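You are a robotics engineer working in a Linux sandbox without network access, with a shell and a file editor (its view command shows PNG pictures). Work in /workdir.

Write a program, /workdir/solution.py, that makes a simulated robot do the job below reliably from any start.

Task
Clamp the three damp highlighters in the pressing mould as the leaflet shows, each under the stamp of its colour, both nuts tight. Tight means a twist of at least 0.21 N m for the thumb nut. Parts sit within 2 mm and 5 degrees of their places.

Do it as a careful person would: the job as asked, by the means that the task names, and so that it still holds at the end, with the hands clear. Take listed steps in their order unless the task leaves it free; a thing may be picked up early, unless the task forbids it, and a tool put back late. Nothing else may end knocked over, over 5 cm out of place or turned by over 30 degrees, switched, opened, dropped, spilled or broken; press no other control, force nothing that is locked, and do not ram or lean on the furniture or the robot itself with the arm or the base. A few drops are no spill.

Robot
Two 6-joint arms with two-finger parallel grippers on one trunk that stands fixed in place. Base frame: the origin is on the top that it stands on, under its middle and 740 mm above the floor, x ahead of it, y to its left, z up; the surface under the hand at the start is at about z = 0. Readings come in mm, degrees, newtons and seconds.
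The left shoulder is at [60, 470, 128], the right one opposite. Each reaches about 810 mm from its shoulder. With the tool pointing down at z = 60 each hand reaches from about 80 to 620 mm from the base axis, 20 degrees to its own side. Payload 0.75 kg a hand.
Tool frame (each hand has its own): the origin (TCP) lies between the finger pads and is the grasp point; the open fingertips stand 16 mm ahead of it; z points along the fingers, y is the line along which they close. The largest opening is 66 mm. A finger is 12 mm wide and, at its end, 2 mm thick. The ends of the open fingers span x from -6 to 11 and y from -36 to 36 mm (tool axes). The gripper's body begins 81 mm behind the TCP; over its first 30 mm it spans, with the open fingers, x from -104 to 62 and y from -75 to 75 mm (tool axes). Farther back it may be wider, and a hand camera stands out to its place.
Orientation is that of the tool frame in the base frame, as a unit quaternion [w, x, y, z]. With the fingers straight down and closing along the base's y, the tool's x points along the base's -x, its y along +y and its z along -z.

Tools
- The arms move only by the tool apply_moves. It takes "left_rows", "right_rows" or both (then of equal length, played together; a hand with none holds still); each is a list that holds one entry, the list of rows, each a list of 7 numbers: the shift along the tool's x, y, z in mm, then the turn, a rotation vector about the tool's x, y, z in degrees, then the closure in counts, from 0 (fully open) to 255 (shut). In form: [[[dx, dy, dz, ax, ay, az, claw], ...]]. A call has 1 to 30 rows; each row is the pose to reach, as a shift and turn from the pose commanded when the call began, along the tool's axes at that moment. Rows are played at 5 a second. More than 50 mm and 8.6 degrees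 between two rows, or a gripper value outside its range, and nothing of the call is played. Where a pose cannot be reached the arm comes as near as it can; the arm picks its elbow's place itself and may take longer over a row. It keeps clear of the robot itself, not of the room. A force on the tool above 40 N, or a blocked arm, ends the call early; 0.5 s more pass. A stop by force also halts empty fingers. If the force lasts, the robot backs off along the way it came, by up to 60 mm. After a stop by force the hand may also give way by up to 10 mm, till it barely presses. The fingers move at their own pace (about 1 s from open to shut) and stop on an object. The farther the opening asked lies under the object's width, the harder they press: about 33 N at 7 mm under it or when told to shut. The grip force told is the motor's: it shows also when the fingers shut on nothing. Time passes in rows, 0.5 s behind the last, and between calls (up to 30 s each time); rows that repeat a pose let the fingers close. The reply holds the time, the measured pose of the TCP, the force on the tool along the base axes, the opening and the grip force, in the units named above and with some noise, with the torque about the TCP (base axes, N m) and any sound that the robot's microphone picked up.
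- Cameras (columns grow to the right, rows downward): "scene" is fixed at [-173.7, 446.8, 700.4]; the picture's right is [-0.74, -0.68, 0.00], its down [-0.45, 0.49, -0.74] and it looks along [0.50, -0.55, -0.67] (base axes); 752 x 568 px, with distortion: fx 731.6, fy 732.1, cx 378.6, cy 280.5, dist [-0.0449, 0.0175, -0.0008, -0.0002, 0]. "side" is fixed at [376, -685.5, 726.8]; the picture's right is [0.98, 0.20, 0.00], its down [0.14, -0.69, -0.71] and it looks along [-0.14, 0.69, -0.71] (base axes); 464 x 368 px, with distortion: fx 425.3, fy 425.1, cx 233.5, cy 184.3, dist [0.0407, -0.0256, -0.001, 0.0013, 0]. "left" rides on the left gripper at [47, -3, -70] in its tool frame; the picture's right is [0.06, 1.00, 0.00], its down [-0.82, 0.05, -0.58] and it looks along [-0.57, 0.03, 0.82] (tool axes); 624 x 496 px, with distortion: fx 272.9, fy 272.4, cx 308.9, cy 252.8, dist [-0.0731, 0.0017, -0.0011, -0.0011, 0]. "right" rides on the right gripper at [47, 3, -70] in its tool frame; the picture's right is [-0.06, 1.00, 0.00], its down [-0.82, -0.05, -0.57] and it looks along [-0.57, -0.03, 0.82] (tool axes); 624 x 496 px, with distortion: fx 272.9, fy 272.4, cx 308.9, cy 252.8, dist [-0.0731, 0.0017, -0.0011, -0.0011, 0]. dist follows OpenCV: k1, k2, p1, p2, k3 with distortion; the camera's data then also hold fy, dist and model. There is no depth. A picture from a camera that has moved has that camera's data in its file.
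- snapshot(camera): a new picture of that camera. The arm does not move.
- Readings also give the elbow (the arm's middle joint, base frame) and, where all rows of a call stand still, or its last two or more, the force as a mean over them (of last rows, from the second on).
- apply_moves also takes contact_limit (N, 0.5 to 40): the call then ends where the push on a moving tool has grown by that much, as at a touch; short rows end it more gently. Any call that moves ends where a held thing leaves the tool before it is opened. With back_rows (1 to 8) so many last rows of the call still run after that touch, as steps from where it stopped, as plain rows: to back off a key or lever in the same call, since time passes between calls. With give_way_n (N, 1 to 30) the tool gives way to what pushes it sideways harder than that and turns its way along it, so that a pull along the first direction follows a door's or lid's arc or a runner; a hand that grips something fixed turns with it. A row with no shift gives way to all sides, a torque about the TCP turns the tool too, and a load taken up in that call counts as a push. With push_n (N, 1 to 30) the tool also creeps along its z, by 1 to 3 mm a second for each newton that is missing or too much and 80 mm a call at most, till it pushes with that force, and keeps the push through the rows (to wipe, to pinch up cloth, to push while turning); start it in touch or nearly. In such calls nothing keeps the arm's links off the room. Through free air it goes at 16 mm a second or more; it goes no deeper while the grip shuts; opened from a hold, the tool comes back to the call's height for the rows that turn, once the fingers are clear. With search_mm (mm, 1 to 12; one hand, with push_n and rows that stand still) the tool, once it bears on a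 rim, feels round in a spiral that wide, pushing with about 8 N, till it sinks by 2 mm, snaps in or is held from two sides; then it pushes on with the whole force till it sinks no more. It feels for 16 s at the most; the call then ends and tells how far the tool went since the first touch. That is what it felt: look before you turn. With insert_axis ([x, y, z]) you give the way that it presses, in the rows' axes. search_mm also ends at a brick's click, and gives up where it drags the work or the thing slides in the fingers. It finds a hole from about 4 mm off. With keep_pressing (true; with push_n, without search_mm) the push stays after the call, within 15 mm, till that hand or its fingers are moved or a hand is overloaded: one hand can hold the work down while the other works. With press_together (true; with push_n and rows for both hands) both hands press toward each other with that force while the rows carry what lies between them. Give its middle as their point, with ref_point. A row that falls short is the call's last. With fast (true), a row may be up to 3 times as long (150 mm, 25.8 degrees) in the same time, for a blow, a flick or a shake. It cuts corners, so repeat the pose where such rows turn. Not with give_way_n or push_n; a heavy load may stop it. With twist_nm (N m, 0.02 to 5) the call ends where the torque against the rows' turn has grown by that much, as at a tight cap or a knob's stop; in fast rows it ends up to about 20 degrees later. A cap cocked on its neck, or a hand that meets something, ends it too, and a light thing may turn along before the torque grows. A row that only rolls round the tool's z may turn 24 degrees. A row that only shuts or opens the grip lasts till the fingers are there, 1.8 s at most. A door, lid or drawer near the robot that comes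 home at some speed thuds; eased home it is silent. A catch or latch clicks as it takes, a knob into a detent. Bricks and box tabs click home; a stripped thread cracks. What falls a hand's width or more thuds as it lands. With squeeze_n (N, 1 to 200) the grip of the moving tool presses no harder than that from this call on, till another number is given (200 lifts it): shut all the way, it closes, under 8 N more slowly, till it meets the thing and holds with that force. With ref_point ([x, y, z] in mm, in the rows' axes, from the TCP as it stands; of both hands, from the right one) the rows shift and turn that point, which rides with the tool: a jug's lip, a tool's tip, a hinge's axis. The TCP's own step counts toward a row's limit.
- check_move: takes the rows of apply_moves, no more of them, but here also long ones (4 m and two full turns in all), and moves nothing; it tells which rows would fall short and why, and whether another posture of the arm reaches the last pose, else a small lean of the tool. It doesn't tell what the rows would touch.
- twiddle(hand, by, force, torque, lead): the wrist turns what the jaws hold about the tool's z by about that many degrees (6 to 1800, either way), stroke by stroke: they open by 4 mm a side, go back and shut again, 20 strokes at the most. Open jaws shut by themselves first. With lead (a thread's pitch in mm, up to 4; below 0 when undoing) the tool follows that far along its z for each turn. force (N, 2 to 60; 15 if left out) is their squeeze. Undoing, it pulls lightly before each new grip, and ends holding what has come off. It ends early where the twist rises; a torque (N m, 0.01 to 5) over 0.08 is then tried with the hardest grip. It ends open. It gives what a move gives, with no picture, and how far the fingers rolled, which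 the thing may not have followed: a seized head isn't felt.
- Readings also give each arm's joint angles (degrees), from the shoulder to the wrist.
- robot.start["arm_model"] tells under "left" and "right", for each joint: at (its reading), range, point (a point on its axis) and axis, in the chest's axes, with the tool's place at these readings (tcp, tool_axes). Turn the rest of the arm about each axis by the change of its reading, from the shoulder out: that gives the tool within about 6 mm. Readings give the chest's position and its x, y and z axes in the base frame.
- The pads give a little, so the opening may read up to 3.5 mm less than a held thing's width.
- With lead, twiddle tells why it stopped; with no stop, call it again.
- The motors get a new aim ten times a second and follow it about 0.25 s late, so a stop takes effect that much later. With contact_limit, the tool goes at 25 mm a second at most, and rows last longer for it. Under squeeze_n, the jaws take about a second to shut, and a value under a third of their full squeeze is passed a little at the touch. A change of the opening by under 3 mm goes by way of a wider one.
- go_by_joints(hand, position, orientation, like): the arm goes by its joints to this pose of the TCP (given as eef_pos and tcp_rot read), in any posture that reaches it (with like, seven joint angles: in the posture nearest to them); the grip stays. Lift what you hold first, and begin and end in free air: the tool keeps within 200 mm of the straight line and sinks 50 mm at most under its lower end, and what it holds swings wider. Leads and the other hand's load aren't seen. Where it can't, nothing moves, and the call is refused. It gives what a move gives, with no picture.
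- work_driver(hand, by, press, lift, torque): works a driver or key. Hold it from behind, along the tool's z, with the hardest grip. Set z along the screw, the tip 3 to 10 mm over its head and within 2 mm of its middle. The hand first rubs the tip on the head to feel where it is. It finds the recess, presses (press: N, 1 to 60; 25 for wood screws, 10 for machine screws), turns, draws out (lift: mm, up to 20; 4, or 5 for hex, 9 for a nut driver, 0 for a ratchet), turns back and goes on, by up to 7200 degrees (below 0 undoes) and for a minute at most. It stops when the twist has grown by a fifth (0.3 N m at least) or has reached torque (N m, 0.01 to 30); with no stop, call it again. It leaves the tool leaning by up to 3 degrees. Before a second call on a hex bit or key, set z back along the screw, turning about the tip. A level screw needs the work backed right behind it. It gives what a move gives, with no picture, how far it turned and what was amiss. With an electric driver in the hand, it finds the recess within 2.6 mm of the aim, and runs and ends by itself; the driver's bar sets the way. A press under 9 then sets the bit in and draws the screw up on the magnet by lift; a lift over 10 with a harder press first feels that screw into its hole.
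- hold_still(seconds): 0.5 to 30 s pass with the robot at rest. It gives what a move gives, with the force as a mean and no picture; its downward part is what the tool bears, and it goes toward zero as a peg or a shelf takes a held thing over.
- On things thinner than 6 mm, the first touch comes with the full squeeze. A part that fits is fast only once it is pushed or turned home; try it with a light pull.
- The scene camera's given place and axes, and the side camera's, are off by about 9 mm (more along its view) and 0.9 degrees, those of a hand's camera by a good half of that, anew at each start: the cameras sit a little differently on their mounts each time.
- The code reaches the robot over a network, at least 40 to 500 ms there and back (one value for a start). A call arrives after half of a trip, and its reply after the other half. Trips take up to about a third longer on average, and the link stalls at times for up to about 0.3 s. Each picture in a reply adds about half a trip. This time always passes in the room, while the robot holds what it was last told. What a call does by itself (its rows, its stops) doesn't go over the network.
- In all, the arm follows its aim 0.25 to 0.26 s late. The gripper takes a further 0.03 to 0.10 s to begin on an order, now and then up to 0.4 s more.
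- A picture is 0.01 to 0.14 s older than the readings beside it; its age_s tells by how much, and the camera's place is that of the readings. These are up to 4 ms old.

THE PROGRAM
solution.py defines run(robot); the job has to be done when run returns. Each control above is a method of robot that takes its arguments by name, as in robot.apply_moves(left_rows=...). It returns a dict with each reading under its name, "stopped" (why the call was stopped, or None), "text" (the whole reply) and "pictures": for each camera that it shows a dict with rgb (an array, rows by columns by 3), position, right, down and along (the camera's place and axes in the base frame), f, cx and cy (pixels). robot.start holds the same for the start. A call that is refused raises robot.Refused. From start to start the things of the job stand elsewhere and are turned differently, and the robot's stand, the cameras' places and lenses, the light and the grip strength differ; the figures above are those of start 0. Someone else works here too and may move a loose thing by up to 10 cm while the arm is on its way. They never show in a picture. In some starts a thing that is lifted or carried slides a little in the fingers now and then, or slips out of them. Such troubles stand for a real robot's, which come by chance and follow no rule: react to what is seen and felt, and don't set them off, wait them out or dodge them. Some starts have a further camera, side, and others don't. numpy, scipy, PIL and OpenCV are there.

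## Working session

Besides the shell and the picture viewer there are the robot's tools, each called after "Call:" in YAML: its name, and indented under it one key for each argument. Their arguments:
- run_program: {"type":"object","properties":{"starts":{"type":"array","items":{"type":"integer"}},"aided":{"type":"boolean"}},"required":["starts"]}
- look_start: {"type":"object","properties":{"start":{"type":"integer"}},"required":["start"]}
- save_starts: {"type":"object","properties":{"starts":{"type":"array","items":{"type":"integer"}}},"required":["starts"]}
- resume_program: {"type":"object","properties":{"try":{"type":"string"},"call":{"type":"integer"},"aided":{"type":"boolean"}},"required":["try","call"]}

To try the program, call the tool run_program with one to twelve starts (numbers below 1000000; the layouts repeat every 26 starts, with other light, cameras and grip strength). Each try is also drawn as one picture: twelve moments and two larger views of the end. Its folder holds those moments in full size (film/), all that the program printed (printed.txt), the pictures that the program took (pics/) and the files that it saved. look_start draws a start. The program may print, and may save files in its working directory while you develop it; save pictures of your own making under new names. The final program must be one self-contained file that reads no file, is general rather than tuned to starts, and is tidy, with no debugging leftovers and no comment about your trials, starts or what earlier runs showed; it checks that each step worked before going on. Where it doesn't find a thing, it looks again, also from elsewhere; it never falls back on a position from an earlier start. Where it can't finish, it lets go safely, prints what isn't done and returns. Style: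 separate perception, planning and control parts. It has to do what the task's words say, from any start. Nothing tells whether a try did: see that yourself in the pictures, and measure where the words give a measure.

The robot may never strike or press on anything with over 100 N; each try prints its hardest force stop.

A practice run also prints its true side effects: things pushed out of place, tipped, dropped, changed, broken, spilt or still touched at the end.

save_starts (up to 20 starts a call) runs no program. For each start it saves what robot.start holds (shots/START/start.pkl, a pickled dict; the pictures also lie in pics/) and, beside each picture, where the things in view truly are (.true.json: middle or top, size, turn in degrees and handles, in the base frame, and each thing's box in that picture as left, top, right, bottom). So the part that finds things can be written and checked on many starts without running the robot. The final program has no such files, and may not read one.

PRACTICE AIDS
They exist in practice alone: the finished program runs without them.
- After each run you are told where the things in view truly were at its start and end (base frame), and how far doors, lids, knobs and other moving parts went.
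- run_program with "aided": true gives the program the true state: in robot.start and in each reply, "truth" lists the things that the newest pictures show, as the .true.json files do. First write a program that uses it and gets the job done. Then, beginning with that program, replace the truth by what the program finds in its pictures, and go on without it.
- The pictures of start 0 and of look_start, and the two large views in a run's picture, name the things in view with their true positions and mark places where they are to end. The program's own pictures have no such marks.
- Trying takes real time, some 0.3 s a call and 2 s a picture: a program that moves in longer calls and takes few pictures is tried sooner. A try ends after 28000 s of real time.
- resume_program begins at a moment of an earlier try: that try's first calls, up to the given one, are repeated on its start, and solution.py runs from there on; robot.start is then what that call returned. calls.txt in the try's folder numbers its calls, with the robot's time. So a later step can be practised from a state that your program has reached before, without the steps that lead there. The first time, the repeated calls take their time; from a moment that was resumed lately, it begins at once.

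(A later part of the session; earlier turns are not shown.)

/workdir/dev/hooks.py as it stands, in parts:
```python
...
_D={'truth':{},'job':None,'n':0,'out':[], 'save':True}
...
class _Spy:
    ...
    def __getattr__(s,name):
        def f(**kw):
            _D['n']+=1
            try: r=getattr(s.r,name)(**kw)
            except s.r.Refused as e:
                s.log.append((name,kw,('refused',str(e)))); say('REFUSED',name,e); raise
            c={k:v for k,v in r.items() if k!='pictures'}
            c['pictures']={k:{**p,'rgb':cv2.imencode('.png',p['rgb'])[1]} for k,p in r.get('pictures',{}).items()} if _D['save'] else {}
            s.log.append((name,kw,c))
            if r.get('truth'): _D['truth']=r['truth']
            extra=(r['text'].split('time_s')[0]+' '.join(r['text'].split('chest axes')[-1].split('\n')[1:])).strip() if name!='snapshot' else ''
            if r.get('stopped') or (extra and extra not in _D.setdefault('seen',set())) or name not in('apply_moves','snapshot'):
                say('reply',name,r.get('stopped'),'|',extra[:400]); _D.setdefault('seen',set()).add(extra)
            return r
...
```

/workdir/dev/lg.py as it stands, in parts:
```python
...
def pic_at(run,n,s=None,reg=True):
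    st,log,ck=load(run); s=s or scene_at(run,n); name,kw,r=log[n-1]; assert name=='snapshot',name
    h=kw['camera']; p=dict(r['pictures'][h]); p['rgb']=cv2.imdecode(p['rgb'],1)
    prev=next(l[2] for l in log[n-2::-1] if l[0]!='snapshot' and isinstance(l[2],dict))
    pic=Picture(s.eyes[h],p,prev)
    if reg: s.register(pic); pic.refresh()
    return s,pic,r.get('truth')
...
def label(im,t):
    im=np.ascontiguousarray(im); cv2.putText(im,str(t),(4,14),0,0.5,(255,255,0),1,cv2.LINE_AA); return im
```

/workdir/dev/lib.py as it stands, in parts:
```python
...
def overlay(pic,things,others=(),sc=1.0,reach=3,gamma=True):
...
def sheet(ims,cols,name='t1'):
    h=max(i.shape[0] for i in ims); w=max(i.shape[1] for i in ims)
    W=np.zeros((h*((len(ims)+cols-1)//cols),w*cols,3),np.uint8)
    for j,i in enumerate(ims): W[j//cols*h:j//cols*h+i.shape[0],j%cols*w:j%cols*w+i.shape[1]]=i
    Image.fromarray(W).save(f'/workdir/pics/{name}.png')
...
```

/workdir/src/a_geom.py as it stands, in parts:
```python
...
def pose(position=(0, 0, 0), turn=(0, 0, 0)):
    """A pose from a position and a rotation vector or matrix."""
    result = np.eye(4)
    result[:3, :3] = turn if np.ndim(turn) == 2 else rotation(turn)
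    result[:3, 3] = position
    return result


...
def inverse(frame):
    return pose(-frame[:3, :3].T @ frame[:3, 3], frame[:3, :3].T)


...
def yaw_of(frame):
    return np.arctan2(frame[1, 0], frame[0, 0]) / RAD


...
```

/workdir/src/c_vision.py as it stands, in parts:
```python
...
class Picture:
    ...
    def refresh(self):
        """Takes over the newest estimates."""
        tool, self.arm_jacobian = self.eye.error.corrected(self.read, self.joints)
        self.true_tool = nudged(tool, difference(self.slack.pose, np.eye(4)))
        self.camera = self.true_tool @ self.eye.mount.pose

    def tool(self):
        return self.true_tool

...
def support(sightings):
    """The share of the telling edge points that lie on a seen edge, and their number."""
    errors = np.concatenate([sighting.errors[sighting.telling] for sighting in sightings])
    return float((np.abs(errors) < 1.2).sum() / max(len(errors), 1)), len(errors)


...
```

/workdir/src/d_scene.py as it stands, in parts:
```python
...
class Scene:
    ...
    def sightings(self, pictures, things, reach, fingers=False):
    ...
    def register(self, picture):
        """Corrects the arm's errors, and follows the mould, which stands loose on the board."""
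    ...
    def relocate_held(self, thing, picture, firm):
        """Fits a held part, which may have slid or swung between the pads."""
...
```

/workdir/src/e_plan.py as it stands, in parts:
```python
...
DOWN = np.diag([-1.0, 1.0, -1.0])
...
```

Call:
run_program:
  starts: [0,2,3,5,7,1]
  aided: true

```text
start 0: the program did not end by itself; ended at 14473 s after 12045 calls; force stops 0; side effects: none; picture: runs/011_start0/film.png
truly, at the start (base frame, mm): damp gold pan middle [380.0, 168.0, 19.0], turned 90.0 degrees; gold stamp middle [409.0, -196.0, 24.0], turned -56.0 degrees; damp rose pan middle [220.0, 168.0, 19.0], turned 90.0 degrees; rose stamp middle [433.0, -296.0, 22.0], turned 137.0 degrees; damp bronze pan middle [300.0, 168.0, 19.0], turned 90.0 degrees; bronze stamp middle [117.0, -206.0, 16.0], turned 38.0 degrees; guide plate middle [400.0, -10.0, 14.0], turned -90.0 degrees; clamp bar middle [195.0, -10.0, 13.0], turned -90.0 degrees; thumb nut middle [103.0, -329.0, 9.0], turned -165.0 degrees; thumb nut middle [308.0, -274.0, 17.0], turned 81.0 degrees; mould base middle [295.0, -10.0, 46.0], turned -90.0 degrees; grey work board middle [300.0, -10.0, 8.0], turned -90.0 degrees; mould leaflet middle [559.0, 52.0, 133.0], turned -89.0 degrees; white wash cloth middle [255.0, -442.0, 19.0]
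truly, at the end (base frame, mm): damp gold pan middle [294.0, 45.0, 25.0], turned 111.0 degrees; gold stamp middle [293.0, 45.0, 45.0], turned 19.0 degrees; damp rose pan middle [294.0, -7.0, 25.0], turned 93.0 degrees; rose stamp middle [295.0, -7.0, 45.0], turned 134.0 degrees; bronze stamp middle [294.0, -60.0, 45.0], turned 67.0 degrees; guide plate middle [294.0, -7.0, 30.0], turned -90.0 degrees; clamp bar middle [294.0, -8.0, 66.0], turned -90.0 degrees; thumb nut middle [294.0, 80.0, 87.0], turned 5.0 degrees; thumb nut middle [307.0, -272.0, 17.0], turned 81.0 degrees; mould base middle [294.0, -7.0, 46.0], turned -90.0 degrees; grey work board middle [299.0, -8.0, 8.0], turned -90.0 degrees; white wash cloth middle [255.0, -442.0, 19.0]; mould leaflet middle [559.0, 52.0, 133.0], turned -89.0 degrees; white tray middle [75.0, -662.0, 18.0], turned -90.0 degrees
the gold pan does not go in
the bronze pan does not go in
the bronze pan does not go in
the bronze stamp has shifted in the fingers

start 2: the program did not end by itself; ended at 14347 s after 11831 calls; force stops 0; side effects: none; picture: runs/011_start2/film.png
truly, at the start (base frame, mm): damp gold pan middle [430.0, 118.0, 19.0], turned 90.0 degrees; gold stamp middle [166.0, -29.0, 16.0], turned 177.0 degrees; damp rose pan middle [270.0, 118.0, 19.0], turned 90.0 degrees; rose stamp middle [359.0, -356.0, 20.0], turned 135.0 degrees; damp bronze pan middle [350.0, 118.0, 19.0], turned 90.0 degrees; bronze stamp middle [325.0, -250.0, 24.0], turned -48.0 degrees; guide plate middle [450.0, -60.0, 14.0], turned -90.0 degrees; clamp bar middle [245.0, -60.0, 13.0], turned -90.0 degrees; thumb nut middle [156.0, -107.0, 9.0], turned 9.0 degrees; thumb nut middle [148.0, -287.0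, 9.0], turned -85.0 degrees; mould base middle [345.0, -60.0, 46.0], turned -90.0 degrees; grey work board middle [350.0, -60.0, 8.0], turned -90.0 degrees; mould leaflet middle [605.0, -47.0, 133.0], turned -89.0 degrees; white wash cloth middle [305.0, -492.0, 19.0]
truly, at the end (base frame, mm): damp gold pan middle [341.0, -3.0, 25.0], turned -16.0 degrees; gold stamp middle [341.0, -4.0, 45.0], turned 135.0 degrees; damp rose pan middle [341.0, -56.0, 25.0], turned 106.0 degrees; rose stamp middle [342.0, -55.0, 45.0], turned -164.0 degrees; damp bronze pan middle [342.0, -108.0, 25.0], turned -45.0 degrees; bronze stamp middle [343.0, -107.0, 45.0], turned -18.0 degrees; guide plate middle [341.0, -56.0, 30.0], turned -90.0 degrees; clamp bar middle [342.0, -56.0, 66.0], turned -89.0 degrees; thumb nut middle [341.0, 31.0, 87.0], turned -161.0 degrees; thumb nut middle [148.0, -287.0, 9.0], turned -85.0 degrees; mould base middle [341.0, -56.0, 46.0], turned -90.0 degrees; grey work board middle [348.0, -57.0, 8.0], turned -90.0 degrees; white wash cloth middle [305.0, -492.0, 19.0]; mould leaflet middle [605.0, -47.0, 133.0], turned -89.0 degrees; white tray middle [125.0, -712.0, 18.0], turned -90.0 degrees
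the gold pan does not go in
the rose pan does not go in
the rose pan does not go in
the rose pan does not go in
the rose pan does not go in
the bronze pan does not go in
the bronze pan does not go in

start 3: the program ran to its end; ended at 936 s after 653 calls; force stops 0; side effects: none; picture: runs/011_start3/film.png
truly, at the start (base frame, mm): damp gold pan middle [380.0, 168.0, 19.0], turned 90.0 degrees; gold stamp middle [212.0, 16.0, 24.0], turned 154.0 degrees; damp rose pan middle [220.0, 168.0, 19.0], turned 90.0 degrees; rose stamp middle [310.0, -194.0, 24.0], turned 64.0 degrees; damp bronze pan middle [300.0, 168.0, 19.0], turned 90.0 degrees; bronze stamp middle [116.0, 57.0, 16.0], turned 53.0 degrees; guide plate middle [400.0, -10.0, 14.0], turned -90.0 degrees; clamp bar middle [138.0, -140.0, 12.0], turned -179.0 degrees; thumb nut middle [202.0, -231.0, 17.0], turned 91.0 degrees; thumb nut middle [273.0, -278.0, 17.0], turned 107.0 degrees; mould base middle [295.0, -10.0, 46.0], turned -90.0 degrees; grey work board middle [300.0, -10.0, 8.0], turned -90.0 degrees; mould leaflet middle [565.0, -10.0, 133.0], turned -90.0 degrees; white wash cloth middle [255.0, -442.0, 19.0]
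truly, at the end (base frame, mm): damp gold pan middle [295.0, 43.0, 26.0], turned 44.0 degrees; gold stamp middle [219.0, 77.0, 24.0], turned 157.0 degrees; damp rose pan middle [295.0, -9.0, 26.0], turned 150.0 degrees; rose stamp middle [310.0, -194.0, 24.0], turned 64.0 degrees; damp bronze pan middle [201.0, -68.0, 12.0], turned 162.0 degrees; bronze stamp middle [116.0, 57.0, 16.0], turned 53.0 degrees; guide plate middle [400.0, -9.0, 14.0], turned -90.0 degrees; clamp bar middle [138.0, -140.0, 11.0], turned -178.0 degrees; thumb nut middle [202.0, -231.0, 17.0], turned 91.0 degrees; thumb nut middle [273.0, -278.0, 17.0], turned 107.0 degrees; mould base middle [296.0, -9.0, 46.0], turned -90.0 degrees; grey work board middle [300.0, -10.0, 8.0], turned -90.0 degrees; mould leaflet middle [565.0, -10.0, 133.0], turned -90.0 degrees; white wash cloth middle [255.0, -442.0, 19.0]
the rose pan does not go in
the bronze pan does not go in
the bronze pan does not go in
the bronze pan does not go in
the bronze pan does not go in
the bronze pan has shifted in the fingers
the bronze pan does not go in
the bronze pan does not go in
the bronze pan has shifted in the fingers
the bronze pan does not go in
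ion.py", line 1806, in run
    Job(robot).work()
    ~~~~~~~~~~~~~~~^^
  File "solution.py", line 1799, in work
    self.install(step)
    ~~~~~~~~~~~~^^^^^^
  File "solution.py", line 1893, in _nin
    return _oin(self,step,*a,**k)
  File "solution.py", line 1791, in install
    raise Failure("the " + step.part.name + " could not be seated")
<run_path>.Failure: the bronze pan could not be seated

start 5: the program ran to its end; ended at 1548 s after 1057 calls; force stops 0; side effects: none; picture: runs/011_start5/film.png
truly, at the start (base frame, mm): damp gold pan middle [380.0, 168.0, 19.0], turned 90.0 degrees; gold stamp middle [488.0, -312.0, 16.0], turned 120.0 degrees; damp rose pan middle [220.0, 168.0, 19.0], turned 90.0 degrees; rose stamp middle [376.0, -158.0, 24.0], turned 10.0 degrees; damp bronze pan middle [300.0, 168.0, 19.0], turned 90.0 degrees; bronze stamp middle [176.0, -261.0, 24.0], turned 163.0 degrees; guide plate middle [400.0, -10.0, 14.0], turned -90.0 degrees; clamp bar middle [195.0, -10.0, 13.0], turned -90.0 degrees; thumb nut middle [374.0, -275.0, 17.0], turned 84.0 degrees; thumb nut middle [118.0, -34.0, 9.0], turned -127.0 degrees; mould base middle [295.0, -10.0, 46.0], turned -90.0 degrees; grey work board middle [300.0, -10.0, 8.0], turned -90.0 degrees; mould leaflet middle [561.0, -36.0, 133.0], turned -89.0 degrees; white wash cloth middle [255.0, -442.0, 19.0]
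truly, at the end (base frame, mm): damp gold pan middle [296.0, 40.0, 26.0], turned 93.0 degrees; gold stamp middle [297.0, 40.0, 45.0], turned -114.0 degrees; damp rose pan middle [296.0, -11.0, 26.0], turned 93.0 degrees; rose stamp middle [377.0, -159.0, 24.0], turned 10.0 degrees; damp bronze pan middle [296.0, -63.0, 26.0], turned 57.0 degrees; bronze stamp middle [177.0, -262.0, 24.0], turned 163.0 degrees; guide plate middle [296.0, -12.0, 30.0], turned -90.0 degrees; clamp bar middle [196.0, -11.0, 13.0], turned -90.0 degrees; thumb nut middle [375.0, -276.0, 17.0], turned 84.0 degrees; thumb nut middle [118.0, -34.0, 9.0], turned -127.0 degrees; mould base middle [296.0, -11.0, 46.0], turned -90.0 degrees; grey work board middle [301.0, -11.0, 8.0], turned -90.0 degrees; white wash cloth middle [255.0, -442.0, 19.0]; mould leaflet middle [561.0, -36.0, 133.0], turned -89.0 degrees; white tray middle [75.0, -662.0, 18.0], turned -90.0 degrees
the gold pan does not go in
the gold pan does not go in
the gold pan does not go in
the gold pan does not go in
the rose pan does not go in
the bronze pan does not go in
the bronze pan does not go in
the bronze pan does not go in
the bronze pan does not go in
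the bronze pan does not go in
the gold stamp has shifted in the fingers
ion.py", line 1806, in run
    Job(robot).work()
    ~~~~~~~~~~~~~~~^^
  File "solution.py", line 1799, in work
    self.install(step)
    ~~~~~~~~~~~~^^^^^^
  File "solution.py", line 1893, in _nin
    return _oin(self,step,*a,**k)
  File "solution.py", line 1791, in install
    raise Failure("the " + step.part.name + " could not be seated")
<run_path>.Failure: the gold stamp could not be seated

start 7: the program ran to its end; ended at 923 s after 601 calls; force stops 0; side effects: none; picture: runs/011_start7/film.png
truly, at the start (base frame, mm): damp gold pan middle [380.0, 168.0, 19.0], turned 90.0 degrees; gold stamp middle [388.0, -357.0, 16.0], turned -93.0 degrees; damp rose pan middle [220.0, 168.0, 19.0], turned 90.0 degrees; rose stamp middle [179.0, -271.0, 24.0], turned 127.0 degrees; damp bronze pan middle [300.0, 168.0, 19.0], turned 90.0 degrees; bronze stamp middle [94.0, 108.0, 16.0], turned -155.0 degrees; guide plate middle [400.0, -10.0, 14.0], turned -90.0 degrees; clamp bar middle [195.0, -10.0, 13.0], turned -90.0 degrees; thumb nut middle [325.0, -156.0, 17.0], turned -24.0 degrees; thumb nut middle [394.0, -214.0, 17.0], turned -85.0 degrees; mould base middle [295.0, -10.0, 46.0], turned -90.0 degrees; grey work board middle [300.0, -10.0, 8.0], turned -90.0 degrees; mould leaflet middle [557.0, -31.0, 133.0], turned -90.0 degrees; white wash cloth middle [255.0, -442.0, 19.0]
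truly, at the end (base frame, mm): damp gold pan middle [262.0, 128.0, 12.0], turned -92.0 degrees; gold stamp middle [388.0, -357.0, 16.0], turned -93.0 degrees; damp rose pan middle [220.0, 167.0, 19.0], turned 90.0 degrees; rose stamp middle [180.0, -272.0, 24.0], turned 127.0 degrees; damp bronze pan middle [300.0, 167.0, 19.0], turned 90.0 degrees; bronze stamp middle [94.0, 108.0, 16.0], turned -155.0 degrees; guide plate middle [400.0, -11.0, 14.0], turned -90.0 degrees; clamp bar middle [195.0, -11.0, 13.0], turned -90.0 degrees; thumb nut middle [326.0, -157.0, 17.0], turned -24.0 degrees; thumb nut middle [395.0, -215.0, 17.0], turned -85.0 degrees; mould base middle [296.0, -11.0, 46.0], turned -90.0 degrees; grey work board middle [300.0, -11.0, 8.0], turned -90.0 degrees; white wash cloth middle [255.0, -442.0, 19.0]; mould leaflet middle [557.0, -31.0, 133.0], turned -90.0 degrees; white tray middle [75.0, -662.0, 18.0], turned -90.0 degrees
the gold pan does not go in
the gold pan does not go in
the gold pan does not go in
the gold pan does not go in
the gold pan does not go in
the gold pan does not go in
the gold pan does not go in
the gold pan does not go in
the gold pan does not go in
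the gold pan does not go in
ution.py", line 1806, in run
    Job(robot).work()
    ~~~~~~~~~~~~~~~^^
  File "solution.py", line 1799, in work
    self.install(step)
    ~~~~~~~~~~~~^^^^^^
  File "solution.py", line 1893, in _nin
    return _oin(self,step,*a,**k)
  File "solution.py", line 1791, in install
    raise Failure("the " + step.part.name + " could not be seated")
<run_path>.Failure: the gold pan could not be seated

start 1: the program ran to its end; ended at 965 s after 676 calls; force stops 0; side effects: none; picture: runs/011_start1/film.png
truly, at the start (base frame, mm): damp gold pan middle [430.0, 168.0, 19.0], turned 90.0 degrees; gold stamp middle [250.0, 71.0, 24.0], turned 71.0 degrees; damp rose pan middle [270.0, 168.0, 19.0], turned 90.0 degrees; rose stamp middle [337.0, -330.0, 16.0], turned -73.0 degrees; damp bronze pan middle [350.0, 168.0, 19.0], turned 90.0 degrees; bronze stamp middle [477.0, -304.0, 21.0], turned -150.0 degrees; guide plate middle [472.0, -97.0, 14.0], turned 88.0 degrees; clamp bar middle [139.0, 60.0, 5.0], turned 82.0 degrees; thumb nut middle [200.0, -195.0, 10.0], turned -120.0 degrees; thumb nut middle [267.0, -169.0, 17.0], turned 70.0 degrees; mould base middle [345.0, -10.0, 46.0], turned -90.0 degrees; grey work board middle [350.0, -10.0, 8.0], turned -90.0 degrees; mould leaflet middle [615.0, -10.0, 133.0], turned -90.0 degrees; white wash cloth middle [305.0, -442.0, 19.0]
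truly, at the end (base frame, mm): damp gold pan middle [345.0, 42.0, 26.0], turned 74.0 degrees; gold stamp middle [249.0, -10.0, 24.0], turned -4.0 degrees; damp rose pan middle [345.0, -10.0, 26.0], turned 76.0 degrees; rose stamp middle [337.0, -330.0, 16.0], turned -73.0 degrees; damp bronze pan middle [345.0, -62.0, 26.0], turned 89.0 degrees; bronze stamp middle [477.0, -305.0, 20.0], turned -150.0 degrees; guide plate middle [345.0, -10.0, 30.0], turned 90.0 degrees; clamp bar middle [139.0, 60.0, 5.0], turned 82.0 degrees; thumb nut middle [200.0, -195.0, 10.0], turned -119.0 degrees; thumb nut middle [267.0, -169.0, 17.0], turned 70.0 degrees; mould base middle [345.0, -10.0, 46.0], turned -90.0 degrees; grey work board middle [350.0, -10.0, 8.0], turned -90.0 degrees; white wash cloth middle [305.0, -442.0, 19.0]; mould leaflet middle [615.0, -10.0, 133.0], turned -90.0 degrees; white tray middle [125.0, -662.0, 18.0], turned -90.0 degrees
the rose pan does not go in
the rose pan has shifted in the fingers
the rose pan does not go in
the rose pan does not go in
the gold stamp has shifted in the fingers
the gold stamp has shifted in the fingers
the gold stamp has shifted in the fingers
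ion.py", line 1806, in run
    Job(robot).work()
    ~~~~~~~~~~~~~~~^^
  File "solution.py", line 1799, in work
    self.install(step)
    ~~~~~~~~~~~~^^^^^^
  File "solution.py", line 1893, in _nin
    return _oin(self,step,*a,**k)
  File "solution.py", line 1791, in install
    raise Failure("the " + step.part.name + " could not be seated")
<run_path>.Failure: the gold stamp could not be seated
```

```bash
cd /workdir; ls -la runs/011_start0 | head -20; du -sh runs/011*; tail -12 runs/011_start0/calls.txt | cut -c1-200; grep -v "   move" runs/011_start7/trace.txt | sed -n '13,40p' | cut -c1-190
```

```text
total 1624
drwxr-xr-x  4 agent agent    4096 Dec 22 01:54 .
drwxr-xr-x 30 agent agent    4096 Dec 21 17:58 ..
-rw-r--r--  1 agent agent  316759 Jan  1  1970 calls.txt
drwxr-xr-x  2 agent agent    4096 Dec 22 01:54 film
-rw-r--r--  1 agent agent 1220701 Jan  1  1970 film.png
drwxr-xr-x  2 agent agent   12288 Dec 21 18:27 pics
-rw-r--r--  1 agent agent     132 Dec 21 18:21 printed.txt
-rw-r--r--  1 agent agent   89734 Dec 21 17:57 solution.py
52M	runs/011_start0
127M	runs/011_start1
79M	runs/011_start2
130M	runs/011_start3
205M	runs/011_start5
118M	runs/011_start7
12034 14459.8 s apply_moves
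12035 14460.7 s apply_moves
12036 14461.9 s apply_moves
12037 14462.9 s apply_moves
12038 14464.1 s apply_moves
12039 14465.3 s apply_moves
12040 14466.5 s apply_moves
12041 14467.7 s apply_moves
12042 14469.3 s apply_moves
12043 14470.3 s apply_moves
12044 14471.2 s apply_moves
12045 14472.4 s apply_moves
[14 24s] find first nut () [ 321.4 -158.3    8.6] yaw 0.0 tilt [ 0.8 -1.6] | est-true [-3.5 -2.5  0.1] ttilt 0 tz [8.0, 25.0]
[14 24s] find second nut () [ 389.7 -217.8    8.9] yaw 0.0 tilt [0.7 0.7] | est-true [-4.2 -3.7  0.3] ttilt 0 tz [8.0, 25.0]
[14 24s] === STEP 0 gold pan cpu 20.42
[14 24s] choose gold pan left lean 0 spot None
[17 48s]  reloc gold pan 1.00 [380.8 163.9  15.2] yaw -45.0 tilt [ 0.2 -0.2] | est-true [ 0.9 -4.1  0.2] ttilt 0 tz [15.0, 23.0]
[19 51s]  reloc gold pan 0.87 [380.9 163.6  16.2] yaw -74.8 tilt [1.5 0.1] | est-true [ 1.  -4.4  1.2] ttilt 0 tz [15.0, 23.0]
[26 59s]  held gold pan 1.00 [ -1.1   0.2 -17.6] yaw 0.0 tilt [ 0.1 -1.3] w 43.10 | est-true [ 1.6 -5.  -0.5] ttilt 1 tz [28.0, 37.0]
[28 63s]  held gold pan 1.00 [ -1.1   0.1 -17.9] yaw 0.0 tilt [ 0.3 -1.2] w 43.10 | est-true [-0.4 -2.9 -0.2] ttilt 1 tz [38.0, 46.0]
[30 64s]  held gold pan 1.00 [ -1.    0.1 -17.9] yaw 0.0 tilt [ 0.2 -1.3] w 43.10 | est-true [-0.7 -3.2 -0.4] ttilt 0 tz [32.0, 40.0]
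[35 70s]  held gold pan 1.00 [ -1.1   0.1 -17.8] yaw 0.0 tilt [ 0.3 -1.3] w 42.80 | est-true [-0.2 -2.7  0.3] ttilt 0 tz [24.0, 33.0]
[35 70s]  PROBE gold pan beside 1.00 over entry 0.17 F [-1.4, 0.7, 16.7]
[36 76s]  WIGGLE gold pan -1.50 1.40
[37 76s]  held gold pan 1.00 [ -1.1   0.1 -17.9] yaw 0.0 tilt [ 0.2 -1.3] w 42.80 | est-true [-0.6 -3.3 -0.6] ttilt 1 tz [24.0, 33.0]
[37 76s]  PROBE gold pan beside 2.64 over entry 0.29 F [-2.4, 2.0, 7.7]
[39 78s]  held gold pan 1.00 [ -1.1   0.2 -17.8] yaw 0.0 tilt [ 0.2 -1.4] w 43.00 | est-true [-0.7 -3.2 -0.6] ttilt 1 tz [30.0, 39.0]
[45 84s]  held gold pan 1.00 [ -1.1   0.2 -17.9] yaw 0.0 tilt [ 0.2 -1.4] w 43.20 | est-true [-0.6 -3.   0.2] ttilt 1 tz [24.0, 33.0]
[45 84s]  PROBE gold pan beside 0.36 over entry 0.14 F [-0.7, 1.6, 15.7]
[46 91s]  WIGGLE gold pan -1.50 2.00
[47 91s]  held gold pan 1.00 [ -1.    0.1 -17.9] yaw 0.0 tilt [ 0.1 -1.2] w 43.20 | est-true [-0.8 -2.9 -0.5] ttilt 1 tz [23.0, 32.0]
[47 91s]  PROBE gold pan beside 2.27 over entry -0.57 F [1.0, -5.8, -0.6]
[49 92s]  held gold pan 1.00 [ -1.    0.1 -17.9] yaw 0.0 tilt [ 0.2 -1.3] w 43.00 | est-true [-0.3 -2.6 -0.7] ttilt 1 tz [30.0, 39.0]
[58 101s]  held gold pan 1.00 [ -1.    0.1 -18. ] yaw -0.0 tilt [ 0.  -1.3] w 43.10 | est-true [-0.9 -3.2  0. ] ttilt 0 tz [24.0, 33.0]
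[58 101s]  PROBE gold pan beside 1.15 over entry -0.05 F [-0.6, 0.6, 14.7]
[59 108s]  WIGGLE gold pan -1.50 2.60
[60 108s]  held gold pan 1.00 [ -1.1   0.1 -17.9] yaw -0.0 tilt [ 0.1 -1.2] w 43.10 | est-true [-0.5 -3.   0.1] ttilt 1 tz [24.0, 33.0]
[60 108s]  PROBE gold pan beside 2.25 over entry 0.03 F [0.4, -1.9, 7.6]
[60 108s] SETBACK the gold pan does not go in
[61 110s] SETBACK the gold pan cannot be put there as it is held
```

```bash
cd /workdir; rm -rf runs/011_start{0,2}/pics runs/00[3-6]_*/pics; python3 - <<'EOF'
s=open('/workdir/dev/hooks.py').read()
s=s.replace("            _D['n']+=1\n","            _D['n']+=1\n            j=_D['job']; now=j.link.reply.get('time_s',0) if j else 0; t0=_D.setdefault('t0',now)\n            if now-t0>_D.get('tmax',1300) or len(s.log)>1200: raise RuntimeError('DEV GUARD')\n")
open('/workdir/dev/hooks.py','w').write(s)
EOF
grep -c "" runs/011_start7/trace.txt; grep calib runs/011_start*/trace.txt | cut -c1-150; sed -n '/^\[39 /,/^\[47 /p' runs/011_start7/trace.txt | cut -c1-170
cat > dev/q1.py <<'EOF'
exec(open('/workdir/dev/lg.py').read())
run=sys.argv[1]; ims=[]
for n in map(int,sys.argv[2].split(',')):
    s,pic,tr=pic_at(run,n); pan=s.pans['gold']; pan.holder='left'; pan.pose=pose(turn=DOWN)@pose((-1,0.1,-17.9))
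    s.register(pic); s.relocate_held(pan,pic,False); pic.refresh()
    print(n,(inverse(s.mould.pose)@pic.tool()@pan.pose)[:3,3],support(s.sightings([pic],[s.mould],2)),s.mould.pose[:3,3],yaw_of(s.mould.pose),[(x['name'],x['centre'],x['yaw']) for x in tr if 'gold pan' in x['name'] or 'mould base' in x['name']])
    ims.append(label(overlay(pic,[s.mould,pan],[pan],1.3)[:480,:],n))
sheet(ims,2)
EOF
python3 dev/q1.py 011_start7 28,45
```

```text
734
runs/011_start1/trace.txt:[14 26s] calib True [344.7 -12.    8. ] yaw -90.3 tilt [0. 0.]
runs/011_start3/trace.txt:[14 24s] calib True [296.9  -9.2   7.9] yaw -89.8 tilt [-0.  0.]
runs/011_start5/trace.txt:[14 26s] calib True [298.4  -8.4   8.3] yaw -90.1 tilt [-0.  0.]
runs/011_start7/trace.txt:[14 24s] calib True [293.5 -12.3   8. ] yaw -90.8 tilt [-0.  0.]
[39 78s]  held gold pan 1.00 [ -1.1   0.2 -17.8] yaw 0.0 tilt [ 0.2 -1.4] w 43.00 | est-true [-0.7 -3.2 -0.6] ttilt 1 tz [30.0, 39.0]
[40 79s]    move left 1 [294.9  38.3  46.5] err [-0.4 -0.4  0.1 -0.3 -0.1 -0.2] F [0.1, -0.6, 2.6]
[41 80s]    move left 1 [294.9  38.4  45. ] err [-0.4 -0.5  0.  -0.1  0.1 -0.2] F [0.9, -0.1, 1.5]
[42 81s]    move left 1 [294.9  38.4  44. ] err [ 0.6  0.2  0.3  0.1 -0.3  0.5] F [0.8, -1.0, 1.4]
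[43 82s]    move left 1 [294.8  38.4  44.3] err [ 0.  -0.  -0.5  0.1 -0.2  0.3] F [0.6, -0.9, 1.5]
[44 84s]    move left 5 [294.8  38.4  38. ] err [ 0.1 -0.1  4.  -0.2 -0.1  0.3] F [-0.7, 1.6, 15.7]
[45 84s]  held gold pan 1.00 [ -1.1   0.2 -17.9] yaw 0.0 tilt [ 0.2 -1.4] w 43.20 | est-true [-0.6 -3.   0.2] ttilt 1 tz [24.0, 33.0]
[45 84s]  PROBE gold pan beside 0.36 over entry 0.14 F [-0.7, 1.6, 15.7]
[46 91s]    move left 28 [294.7  38.5  38. ] err [-0.7 -2.1  3.5 -0.4 -0.1 -0.2] F [1.0, -5.8, -0.6]
[46 91s]  WIGGLE gold pan -1.50 2.00
[47 91s]  held gold pan 1.00 [ -1.    0.1 -17.9] yaw 0.0 tilt [ 0.1 -1.2] w 43.20 | est-true [-0.8 -2.9 -0.5] ttilt 1 tz [23.0, 32.0]
28 [-53.93   2.38  29.56] (1.0, 28) [293.61 -11.97   8.21] -90.7798874758892 [('damp gold pan', [297.0, 44.0, 42.0], 119.0), ('mould base', [295.0, -10.0, 46.0], -90.0)]
45 [-51.83   0.33  16.  ] (0.875, 24) [293.65 -12.34   8.05] -90.85019448917392 [('damp gold pan', [295.0, 42.0, 28.0], 119.0), ('mould base', [295.0, -10.0, 46.0], -90.0)]
```

View /workdir/pics/t1.png

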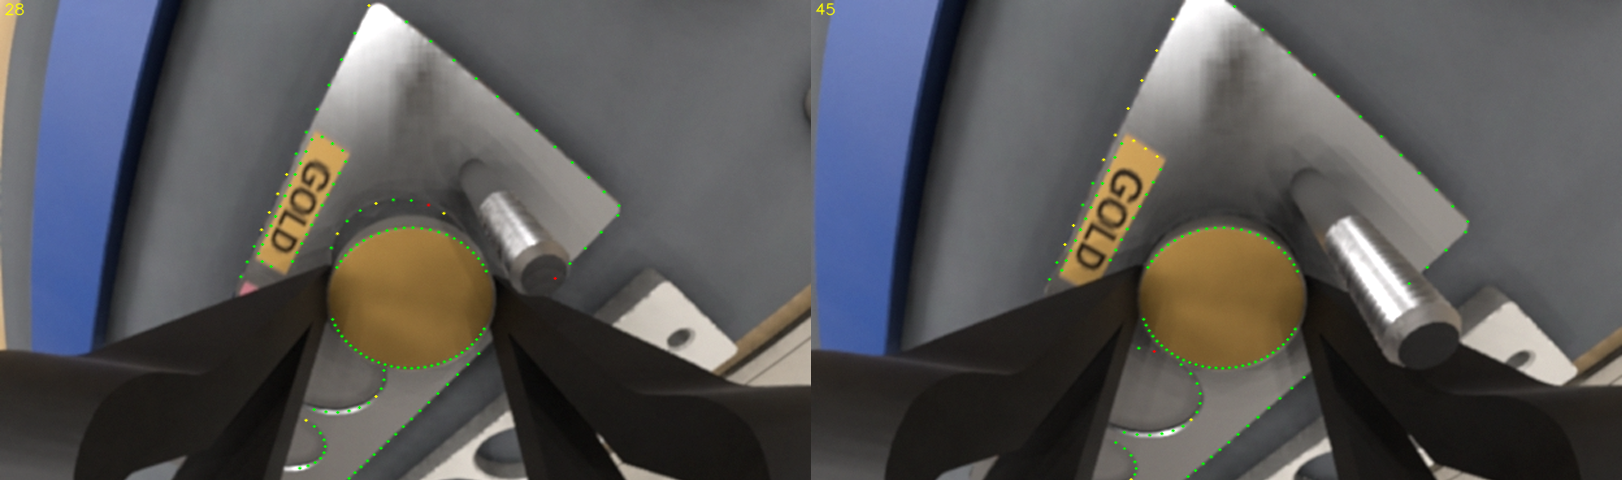

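```bash
cd /workdir; for s in 1 3 5; do echo S$s; grep -E "PROBE|SEATED|SETBACK" runs/011_start$s/trace.txt | awk '{ $2=""; print }' | sed 's/beside //; s/over entry //; s/PROBE //' | cut -c1-130 | awk '/SEATED|SETBACK/{print; next} {printf "%s %s %s/%s; ", $1,$2,$4,$5}' | cut -c1-330 | head -24; done; grep -h -E "sunk" runs/009_start{0,2,3,4,5,7}/trace.txt | cut -c1-80 | awk '{printf "%s %s %s %s %s| ", $1,$4,$5,$6,$7} END {print ""}' | cut -c1-1800
```

```text
S1
[40 gold 0.17/-2.25; [44  SEATED gold pan True ([0.18, -0.46], 'in mould [-51.9 -0.1 13. ]', np.float64(0.3)) | true rel [ 0. 52. -20.] tilt 0
[69 rose 1.05/-1.12; [71 rose 0.63/0.93; [82 rose 1.78/-1.36; [84 rose 1.30/-1.06; [91 rose 1.40/-0.42; [93 rose 1.59/0.02; [93  SETBACK the rose pan does not go in
[116  SETBACK the rose pan has shifted in the fingers
[150 rose 0.92/-1.06; [152 rose 0.21/-1.03; [163 rose 1.23/-1.07; [165 rose 1.17/-1.10; [172 rose 0.24/-0.92; [174 rose 0.86/-0.94; [174  SETBACK the rose pan does not go in
[204 rose 0.39/-0.15; [206 rose 1.10/0.55; [217 rose 0.09/-0.17; [219 rose 0.78/-0.02; [230 rose 0.56/-0.19; [232 rose 2.79/0.52; [232  SETBACK the rose pan does not go in
[266 rose 0.37/-1.63; [270  SEATED rose pan True ([0.11, -0.39], 'in mould [-0.1 0.1 13.1]', np.float64(0.4)) | true rel [ 0. 0. -20.] tilt 0
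[320 bronze 0.13/-1.39; [324  SEATED bronze pan True ([0.07, -0.97], 'in mould [51.9 0. 12.5]', np.float64(0.7)) | true rel [ 0. -52. -20.] tilt 0
[357 guide 0.55/-5.22; [369  SEATED guide plate True ([0.88, 0.2], 'in mould [ 0.7 -0.1 16.1]', np.float64(0.3)) | true rel [ 0. 0. -16.] tilt 0
[395 gold 0.15/-2.29; [402  SEATED gold stamp False ([1.7, 1.43], 'in mould [-50.3 0.2 22.9]', np.float64(0.9)) | true rel [ 1. 50. -1.] tilt 0
[427 gold 0.80/-2.21; [434  SEATED gold stamp False ([1.66, 1.48], 'in mould [-50.4 0.4 23. ]', np.float64(1.5)) | true rel [ 0. 51. -1.] tilt 0
[451  SETBACK the gold stamp has shifted in the fingers
[485 gold 0.72/-3.10; [492  SEATED gold stamp False ([0.78, 2.73], 'in mould [-51.2 0.2 24.2]', np.float64(2.6)) | true rel [ 0. 51. -1.] tilt 0
[505  SETBACK the gold stamp has shifted in the fingers
[537 gold 0.52/-3.94; [548  SEATED gold stamp False ([1.12, 2.08], 'in mould [-51.1 0.7 23.6]', np.float64(2.1)) | true rel [ 1. 51. -1.] tilt 0
[573 gold 1.55/-3.56; [584  SEATED gold stamp False ([1.5, 2.39], 'in mould [-50.5 -0.1 23.9]', np.float64(2.8)) | true rel [ 0. 50. -1.] tilt 0
[606 gold 0.42/-3.00; [616  SEATED gold stamp False ([1.13, 2.4], 'in mould [-50.9 0.1 23.9]', np.float64(2.1)) | true rel [ 1. 51. -1.] tilt 0
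[643 gold 0.98/-3.04; [654  SEATED gold stamp False ([1.2, 2.07], 'in mould [-51. 0.7 23.6]', np.float64(1.7)) | true rel [ 1. 51. -1.] tilt 0
[667  SETBACK the gold stamp has shifted in the fingers
S3
[36 gold 1.06/-1.36; [38 gold 0.93/-1.39; [42  SEATED gold pan True ([0.06, -0.39], 'in mould [-52. 0.1 13.1]', np.float64(0.2)) | true rel [ 0. 52. -20.] tilt 0
[68 rose 0.62/-0.09; [70 rose 1.88/2.32; [81 rose 1.45/-0.15; [83 rose 1.63/-0.24; [94 rose 0.40/-0.22; [96 rose 0.90/0.42; [96  SETBACK the rose pan does not go in
[134 rose 1.38/-1.71; [138  SEATED rose pan True ([0.09, -0.13], 'in mould [ 0.1 0.1 13.4]', np.float64(0.6)) | true rel [ 0. 0. -20.] tilt 0
[162 bronze 0.42/-0.69; [164 bronze 1.25/-0.38; [175 bronze 1.11/-0.33; [177 bronze 0.90/-0.35; [186 bronze 0.80/-0.36; [188 bronze 1.04/-0.58; [188  SETBACK the bronze pan does not go in
[223 bronze 1.77/-0.29; [225 bronze 0.94/-0.16; [233 bronze 0.31/-0.53; [235 bronze 1.45/-0.48; [246 bronze 0.65/-0.32; [248 bronze 1.51/-0.28; [248  SETBACK the bronze pan does not go in
[286 bronze 1.33/-0.03; [288 bronze 2.56/-0.38; [299 bronze 1.21/-0.37; [301 bronze 1.38/-0.16; [310 bronze 1.45/-0.27; [312 bronze 1.89/-0.33; [312  SETBACK the bronze pan does not go in
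[347 bronze 2.53/-0.47; [349 bronze 1.43/-0.43; [359 bronze 0.93/-0.63; [361 bronze 1.43/-0.42; [368 bronze 0.36/-0.40; [370 bronze 2.05/-0.83; [370  SETBACK the bronze pan does not go in
[396  SETBACK the bronze pan has shifted in the fingers
[438 bronze 1.59/-1.16; [440 bronze 1.59/1.42; [448 bronze 1.41/-1.52; [452  SEATED bronze pan False ([2.6, 0.84], 'in mould [50.1 -1.7 14.3]', np.float64(3.5)) | true rel [ -1. -50. -19.] tilt 3
[474 bronze 0.50/-0.10; [476 bronze 2.71/-0.06; [483 bronze 0.51/0.00; [485 bronze 1.35/1.45; [493 bronze 0.96/-0.04; [495 bronze 2.89/0.53; [495  SETBACK the bronze pan does not go in
[529 bronze 0.89/-1.11; [531 bronze 1.48/-1.13; [540 bronze 0.40/-1.17; [542 bronze 1.37/-1.14; [553 bronze 2.47/-1.17; [555 bronze 2.56/-0.98; [555  SETBACK the bronze pan does not go in
[580  SETBACK the bronze pan has shifted in the fingers
[616 bronze 1.04/-1.11; [618 bronze 0.96/-0.91; [629 bronze 0.48/-0.86; [631 bronze 0.96/-0.17; [642 bronze 0.07/-1.05; [644 bronze 1.17/-0.97; [644  SETBACK the bronze pan does not go in
S5
[37 gold 0.80/-0.87; [39 gold 0.54/-0.76; [47 gold 0.85/-0.94; [49 gold 1.61/-0.90; [58 gold 0.81/-0.97; [60 gold 0.67/-0.24; [60  SETBACK the gold pan does not go in
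[61  SETBACK the gold pan cannot be put there as it is held
[61  SETBACK the gold pan cannot be put there as it is held
[61  SETBACK the gold pan cannot be put there as it is held
[61  SETBACK the gold pan cannot be put there as it is held
[95 gold 0.48/-0.60; [97 gold 0.19/-0.56; [106 gold 0.32/-0.53; [108 gold 2.01/-0.68; [115 gold 0.83/-0.61; [117 gold 2.13/-0.58; [117  SETBACK the gold pan does not go in
[118  SETBACK the gold pan cannot be put there as it is held
[118  SETBACK the gold pan cannot be put there as it is held
[118  SETBACK the gold pan cannot be put there as it is held
[118  SETBACK the gold pan cannot be put there as it is held
[150 gold 1.04/-0.17; [152 gold 0.49/-0.17; [159 gold 0.47/-0.06; [161 gold 1.72/-0.01; [169 gold 0.81/-0.10; [171 gold 1.25/0.14; [171  SETBACK the gold pan does not go in
[172  SETBACK the gold pan cannot be put there as it is held
[172  SETBACK the gold pan cannot be put there as it is held
[172  SETBACK the gold pan cannot be put there as it is held
[172  SETBACK the gold pan cannot be put there as it is held
[206 gold 0.45/-0.47; [208 gold 2.18/-0.50; [219 gold 0.37/-0.61; [221 gold 1.67/-0.16; [231 gold 0.84/-0.60; [233 gold 1.52/-0.50; [233  SETBACK the gold pan does not go in
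[234  SETBACK the gold pan cannot be put there as it is held
[234  SETBACK the gold pan cannot be put there as it is held
[234  SETBACK the gold pan cannot be put there as it is held
[234  SETBACK the gold pan cannot be put there as it is held
[268 gold 0.59/-1.92; [272  SEATED gold pan True ([0.58, -0.28], 'in mould [-52.6 0.1 13.2]', np.float64(0.5)) | true rel [ 0. 52. -20.] tilt 0
[294 rose 0.02/-0.50; [296 rose 2.27/2.77; [307 rose 0.90/-0.39; [309 rose 2.25/-0.78; [318 rose 0.38/-0.35; [320 rose 0.74/0.18; [320  SETBACK the rose pan does not go in
[321  SETBACK the rose pan cannot be put there as it is held
[321  SETBACK the rose pan cannot be put there as it is held
[38 [-0.1 0.2 1.5 -0.4| [62 [ 0.7 -0.7 1.3| [88 [ 0.4 -1.7 3.3| [113 [ 0.3 0.7 4.9| [136 [ 1.1 1.4 0.4| [161 [ 0.1 1.2 0.6| [186 [ 0.6 0.4 1.5| [210 [ 1. 0.9 5.5| [230 [ 0.7 1.4 0.| [254 [-0.3 -0.4 -1.7 -0.1| [280 [-0.4 -0.1 -5. -0.1| [307 [-0.2 0.7 -6.4 -0.| [42 [ 1.2 -0.9 0.| [66 [ 0.5 -0.8 2.1| [93 [ 0.6 -1.2 0.6| [122 [ 0.8 1.4 0.9| [146 [ 0.4 -0.2 2.8| [173 [ 1.8 1.5 1.8| [41 [ 0.6 -0.2 1.| [68 [ 0.3 0.5 2.1| [94 [-1.3 -0.8 2.1 -0.3| [122 [ 5.6 8.9 26.| [146 [ 1.3 -1.8 2.| [173 [ 0.6 0.9 1.4| [200 [ 2. 2.2 1.9| [226 [ 0.3 0.8 -0.6| [250 [ 1.2 1. -2.1| [281 [-0.2 -1. -2.6 -0.3| [312 [ 0.6 3.1 -1.6| [40 [ 1.4 -1.2 0.5| [62 [ 0.1 -0.4 0.7| [83 [ 0.8 -2.4 3.4| [108 [ 0.3 0.2 3.5| [137 [ 0.3 1. 1.1| [171 [ 0.3 -1.5 -2.2| [197 [ 0.2 1.5 1.3| [216 [-0.2 0.4 1.2 0.4| [240 [ 1.3 0.6 1.3| [259 [-0. 1. -1. 0.1| [283 [-0.9 0.4 -1.1 0.3| [313 [ 0.1 -0.2 -3.9| [346 [-0.6 1. -5. -0.| [37 [ 0.1 0.1 -0.| [57 [ 0.8 -0.2 0.6| [80 [ 0. -1.6 1.8| [102 [ 0.5 0.3 -0.| [130 [ 0.5 0.8 2.5| [155 [ 1.1 0.9 1.4| [182 [ 0.9 1.7 1.3| [210 [ 0.5 -0.4 -0.| [238 [ 0.6 -0.3 -3.4| [268 [-0.2 0.4 -3.6 0.| [40 [-0.6 -0.4 2. -0.2| [67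 [-0.4 -1.4 2.2 -0.5| [95 [-0.3 -1.3 1.5 -0.6| [122 [ 0.2 -0.2 4.3| [147 [ 0.7 2. 1.5| [173 [ 0.6 -0.1 -3.7| [200 [ 0.6 0.8 2.4| [225 [ 0.4 1.1 8.9| [253 [ 0. -0.6 -1.2| [279 [-0.5 -0.5 -2.7 -0.1| [309 [-0.1 0.4 -0.7 0.2| 
```

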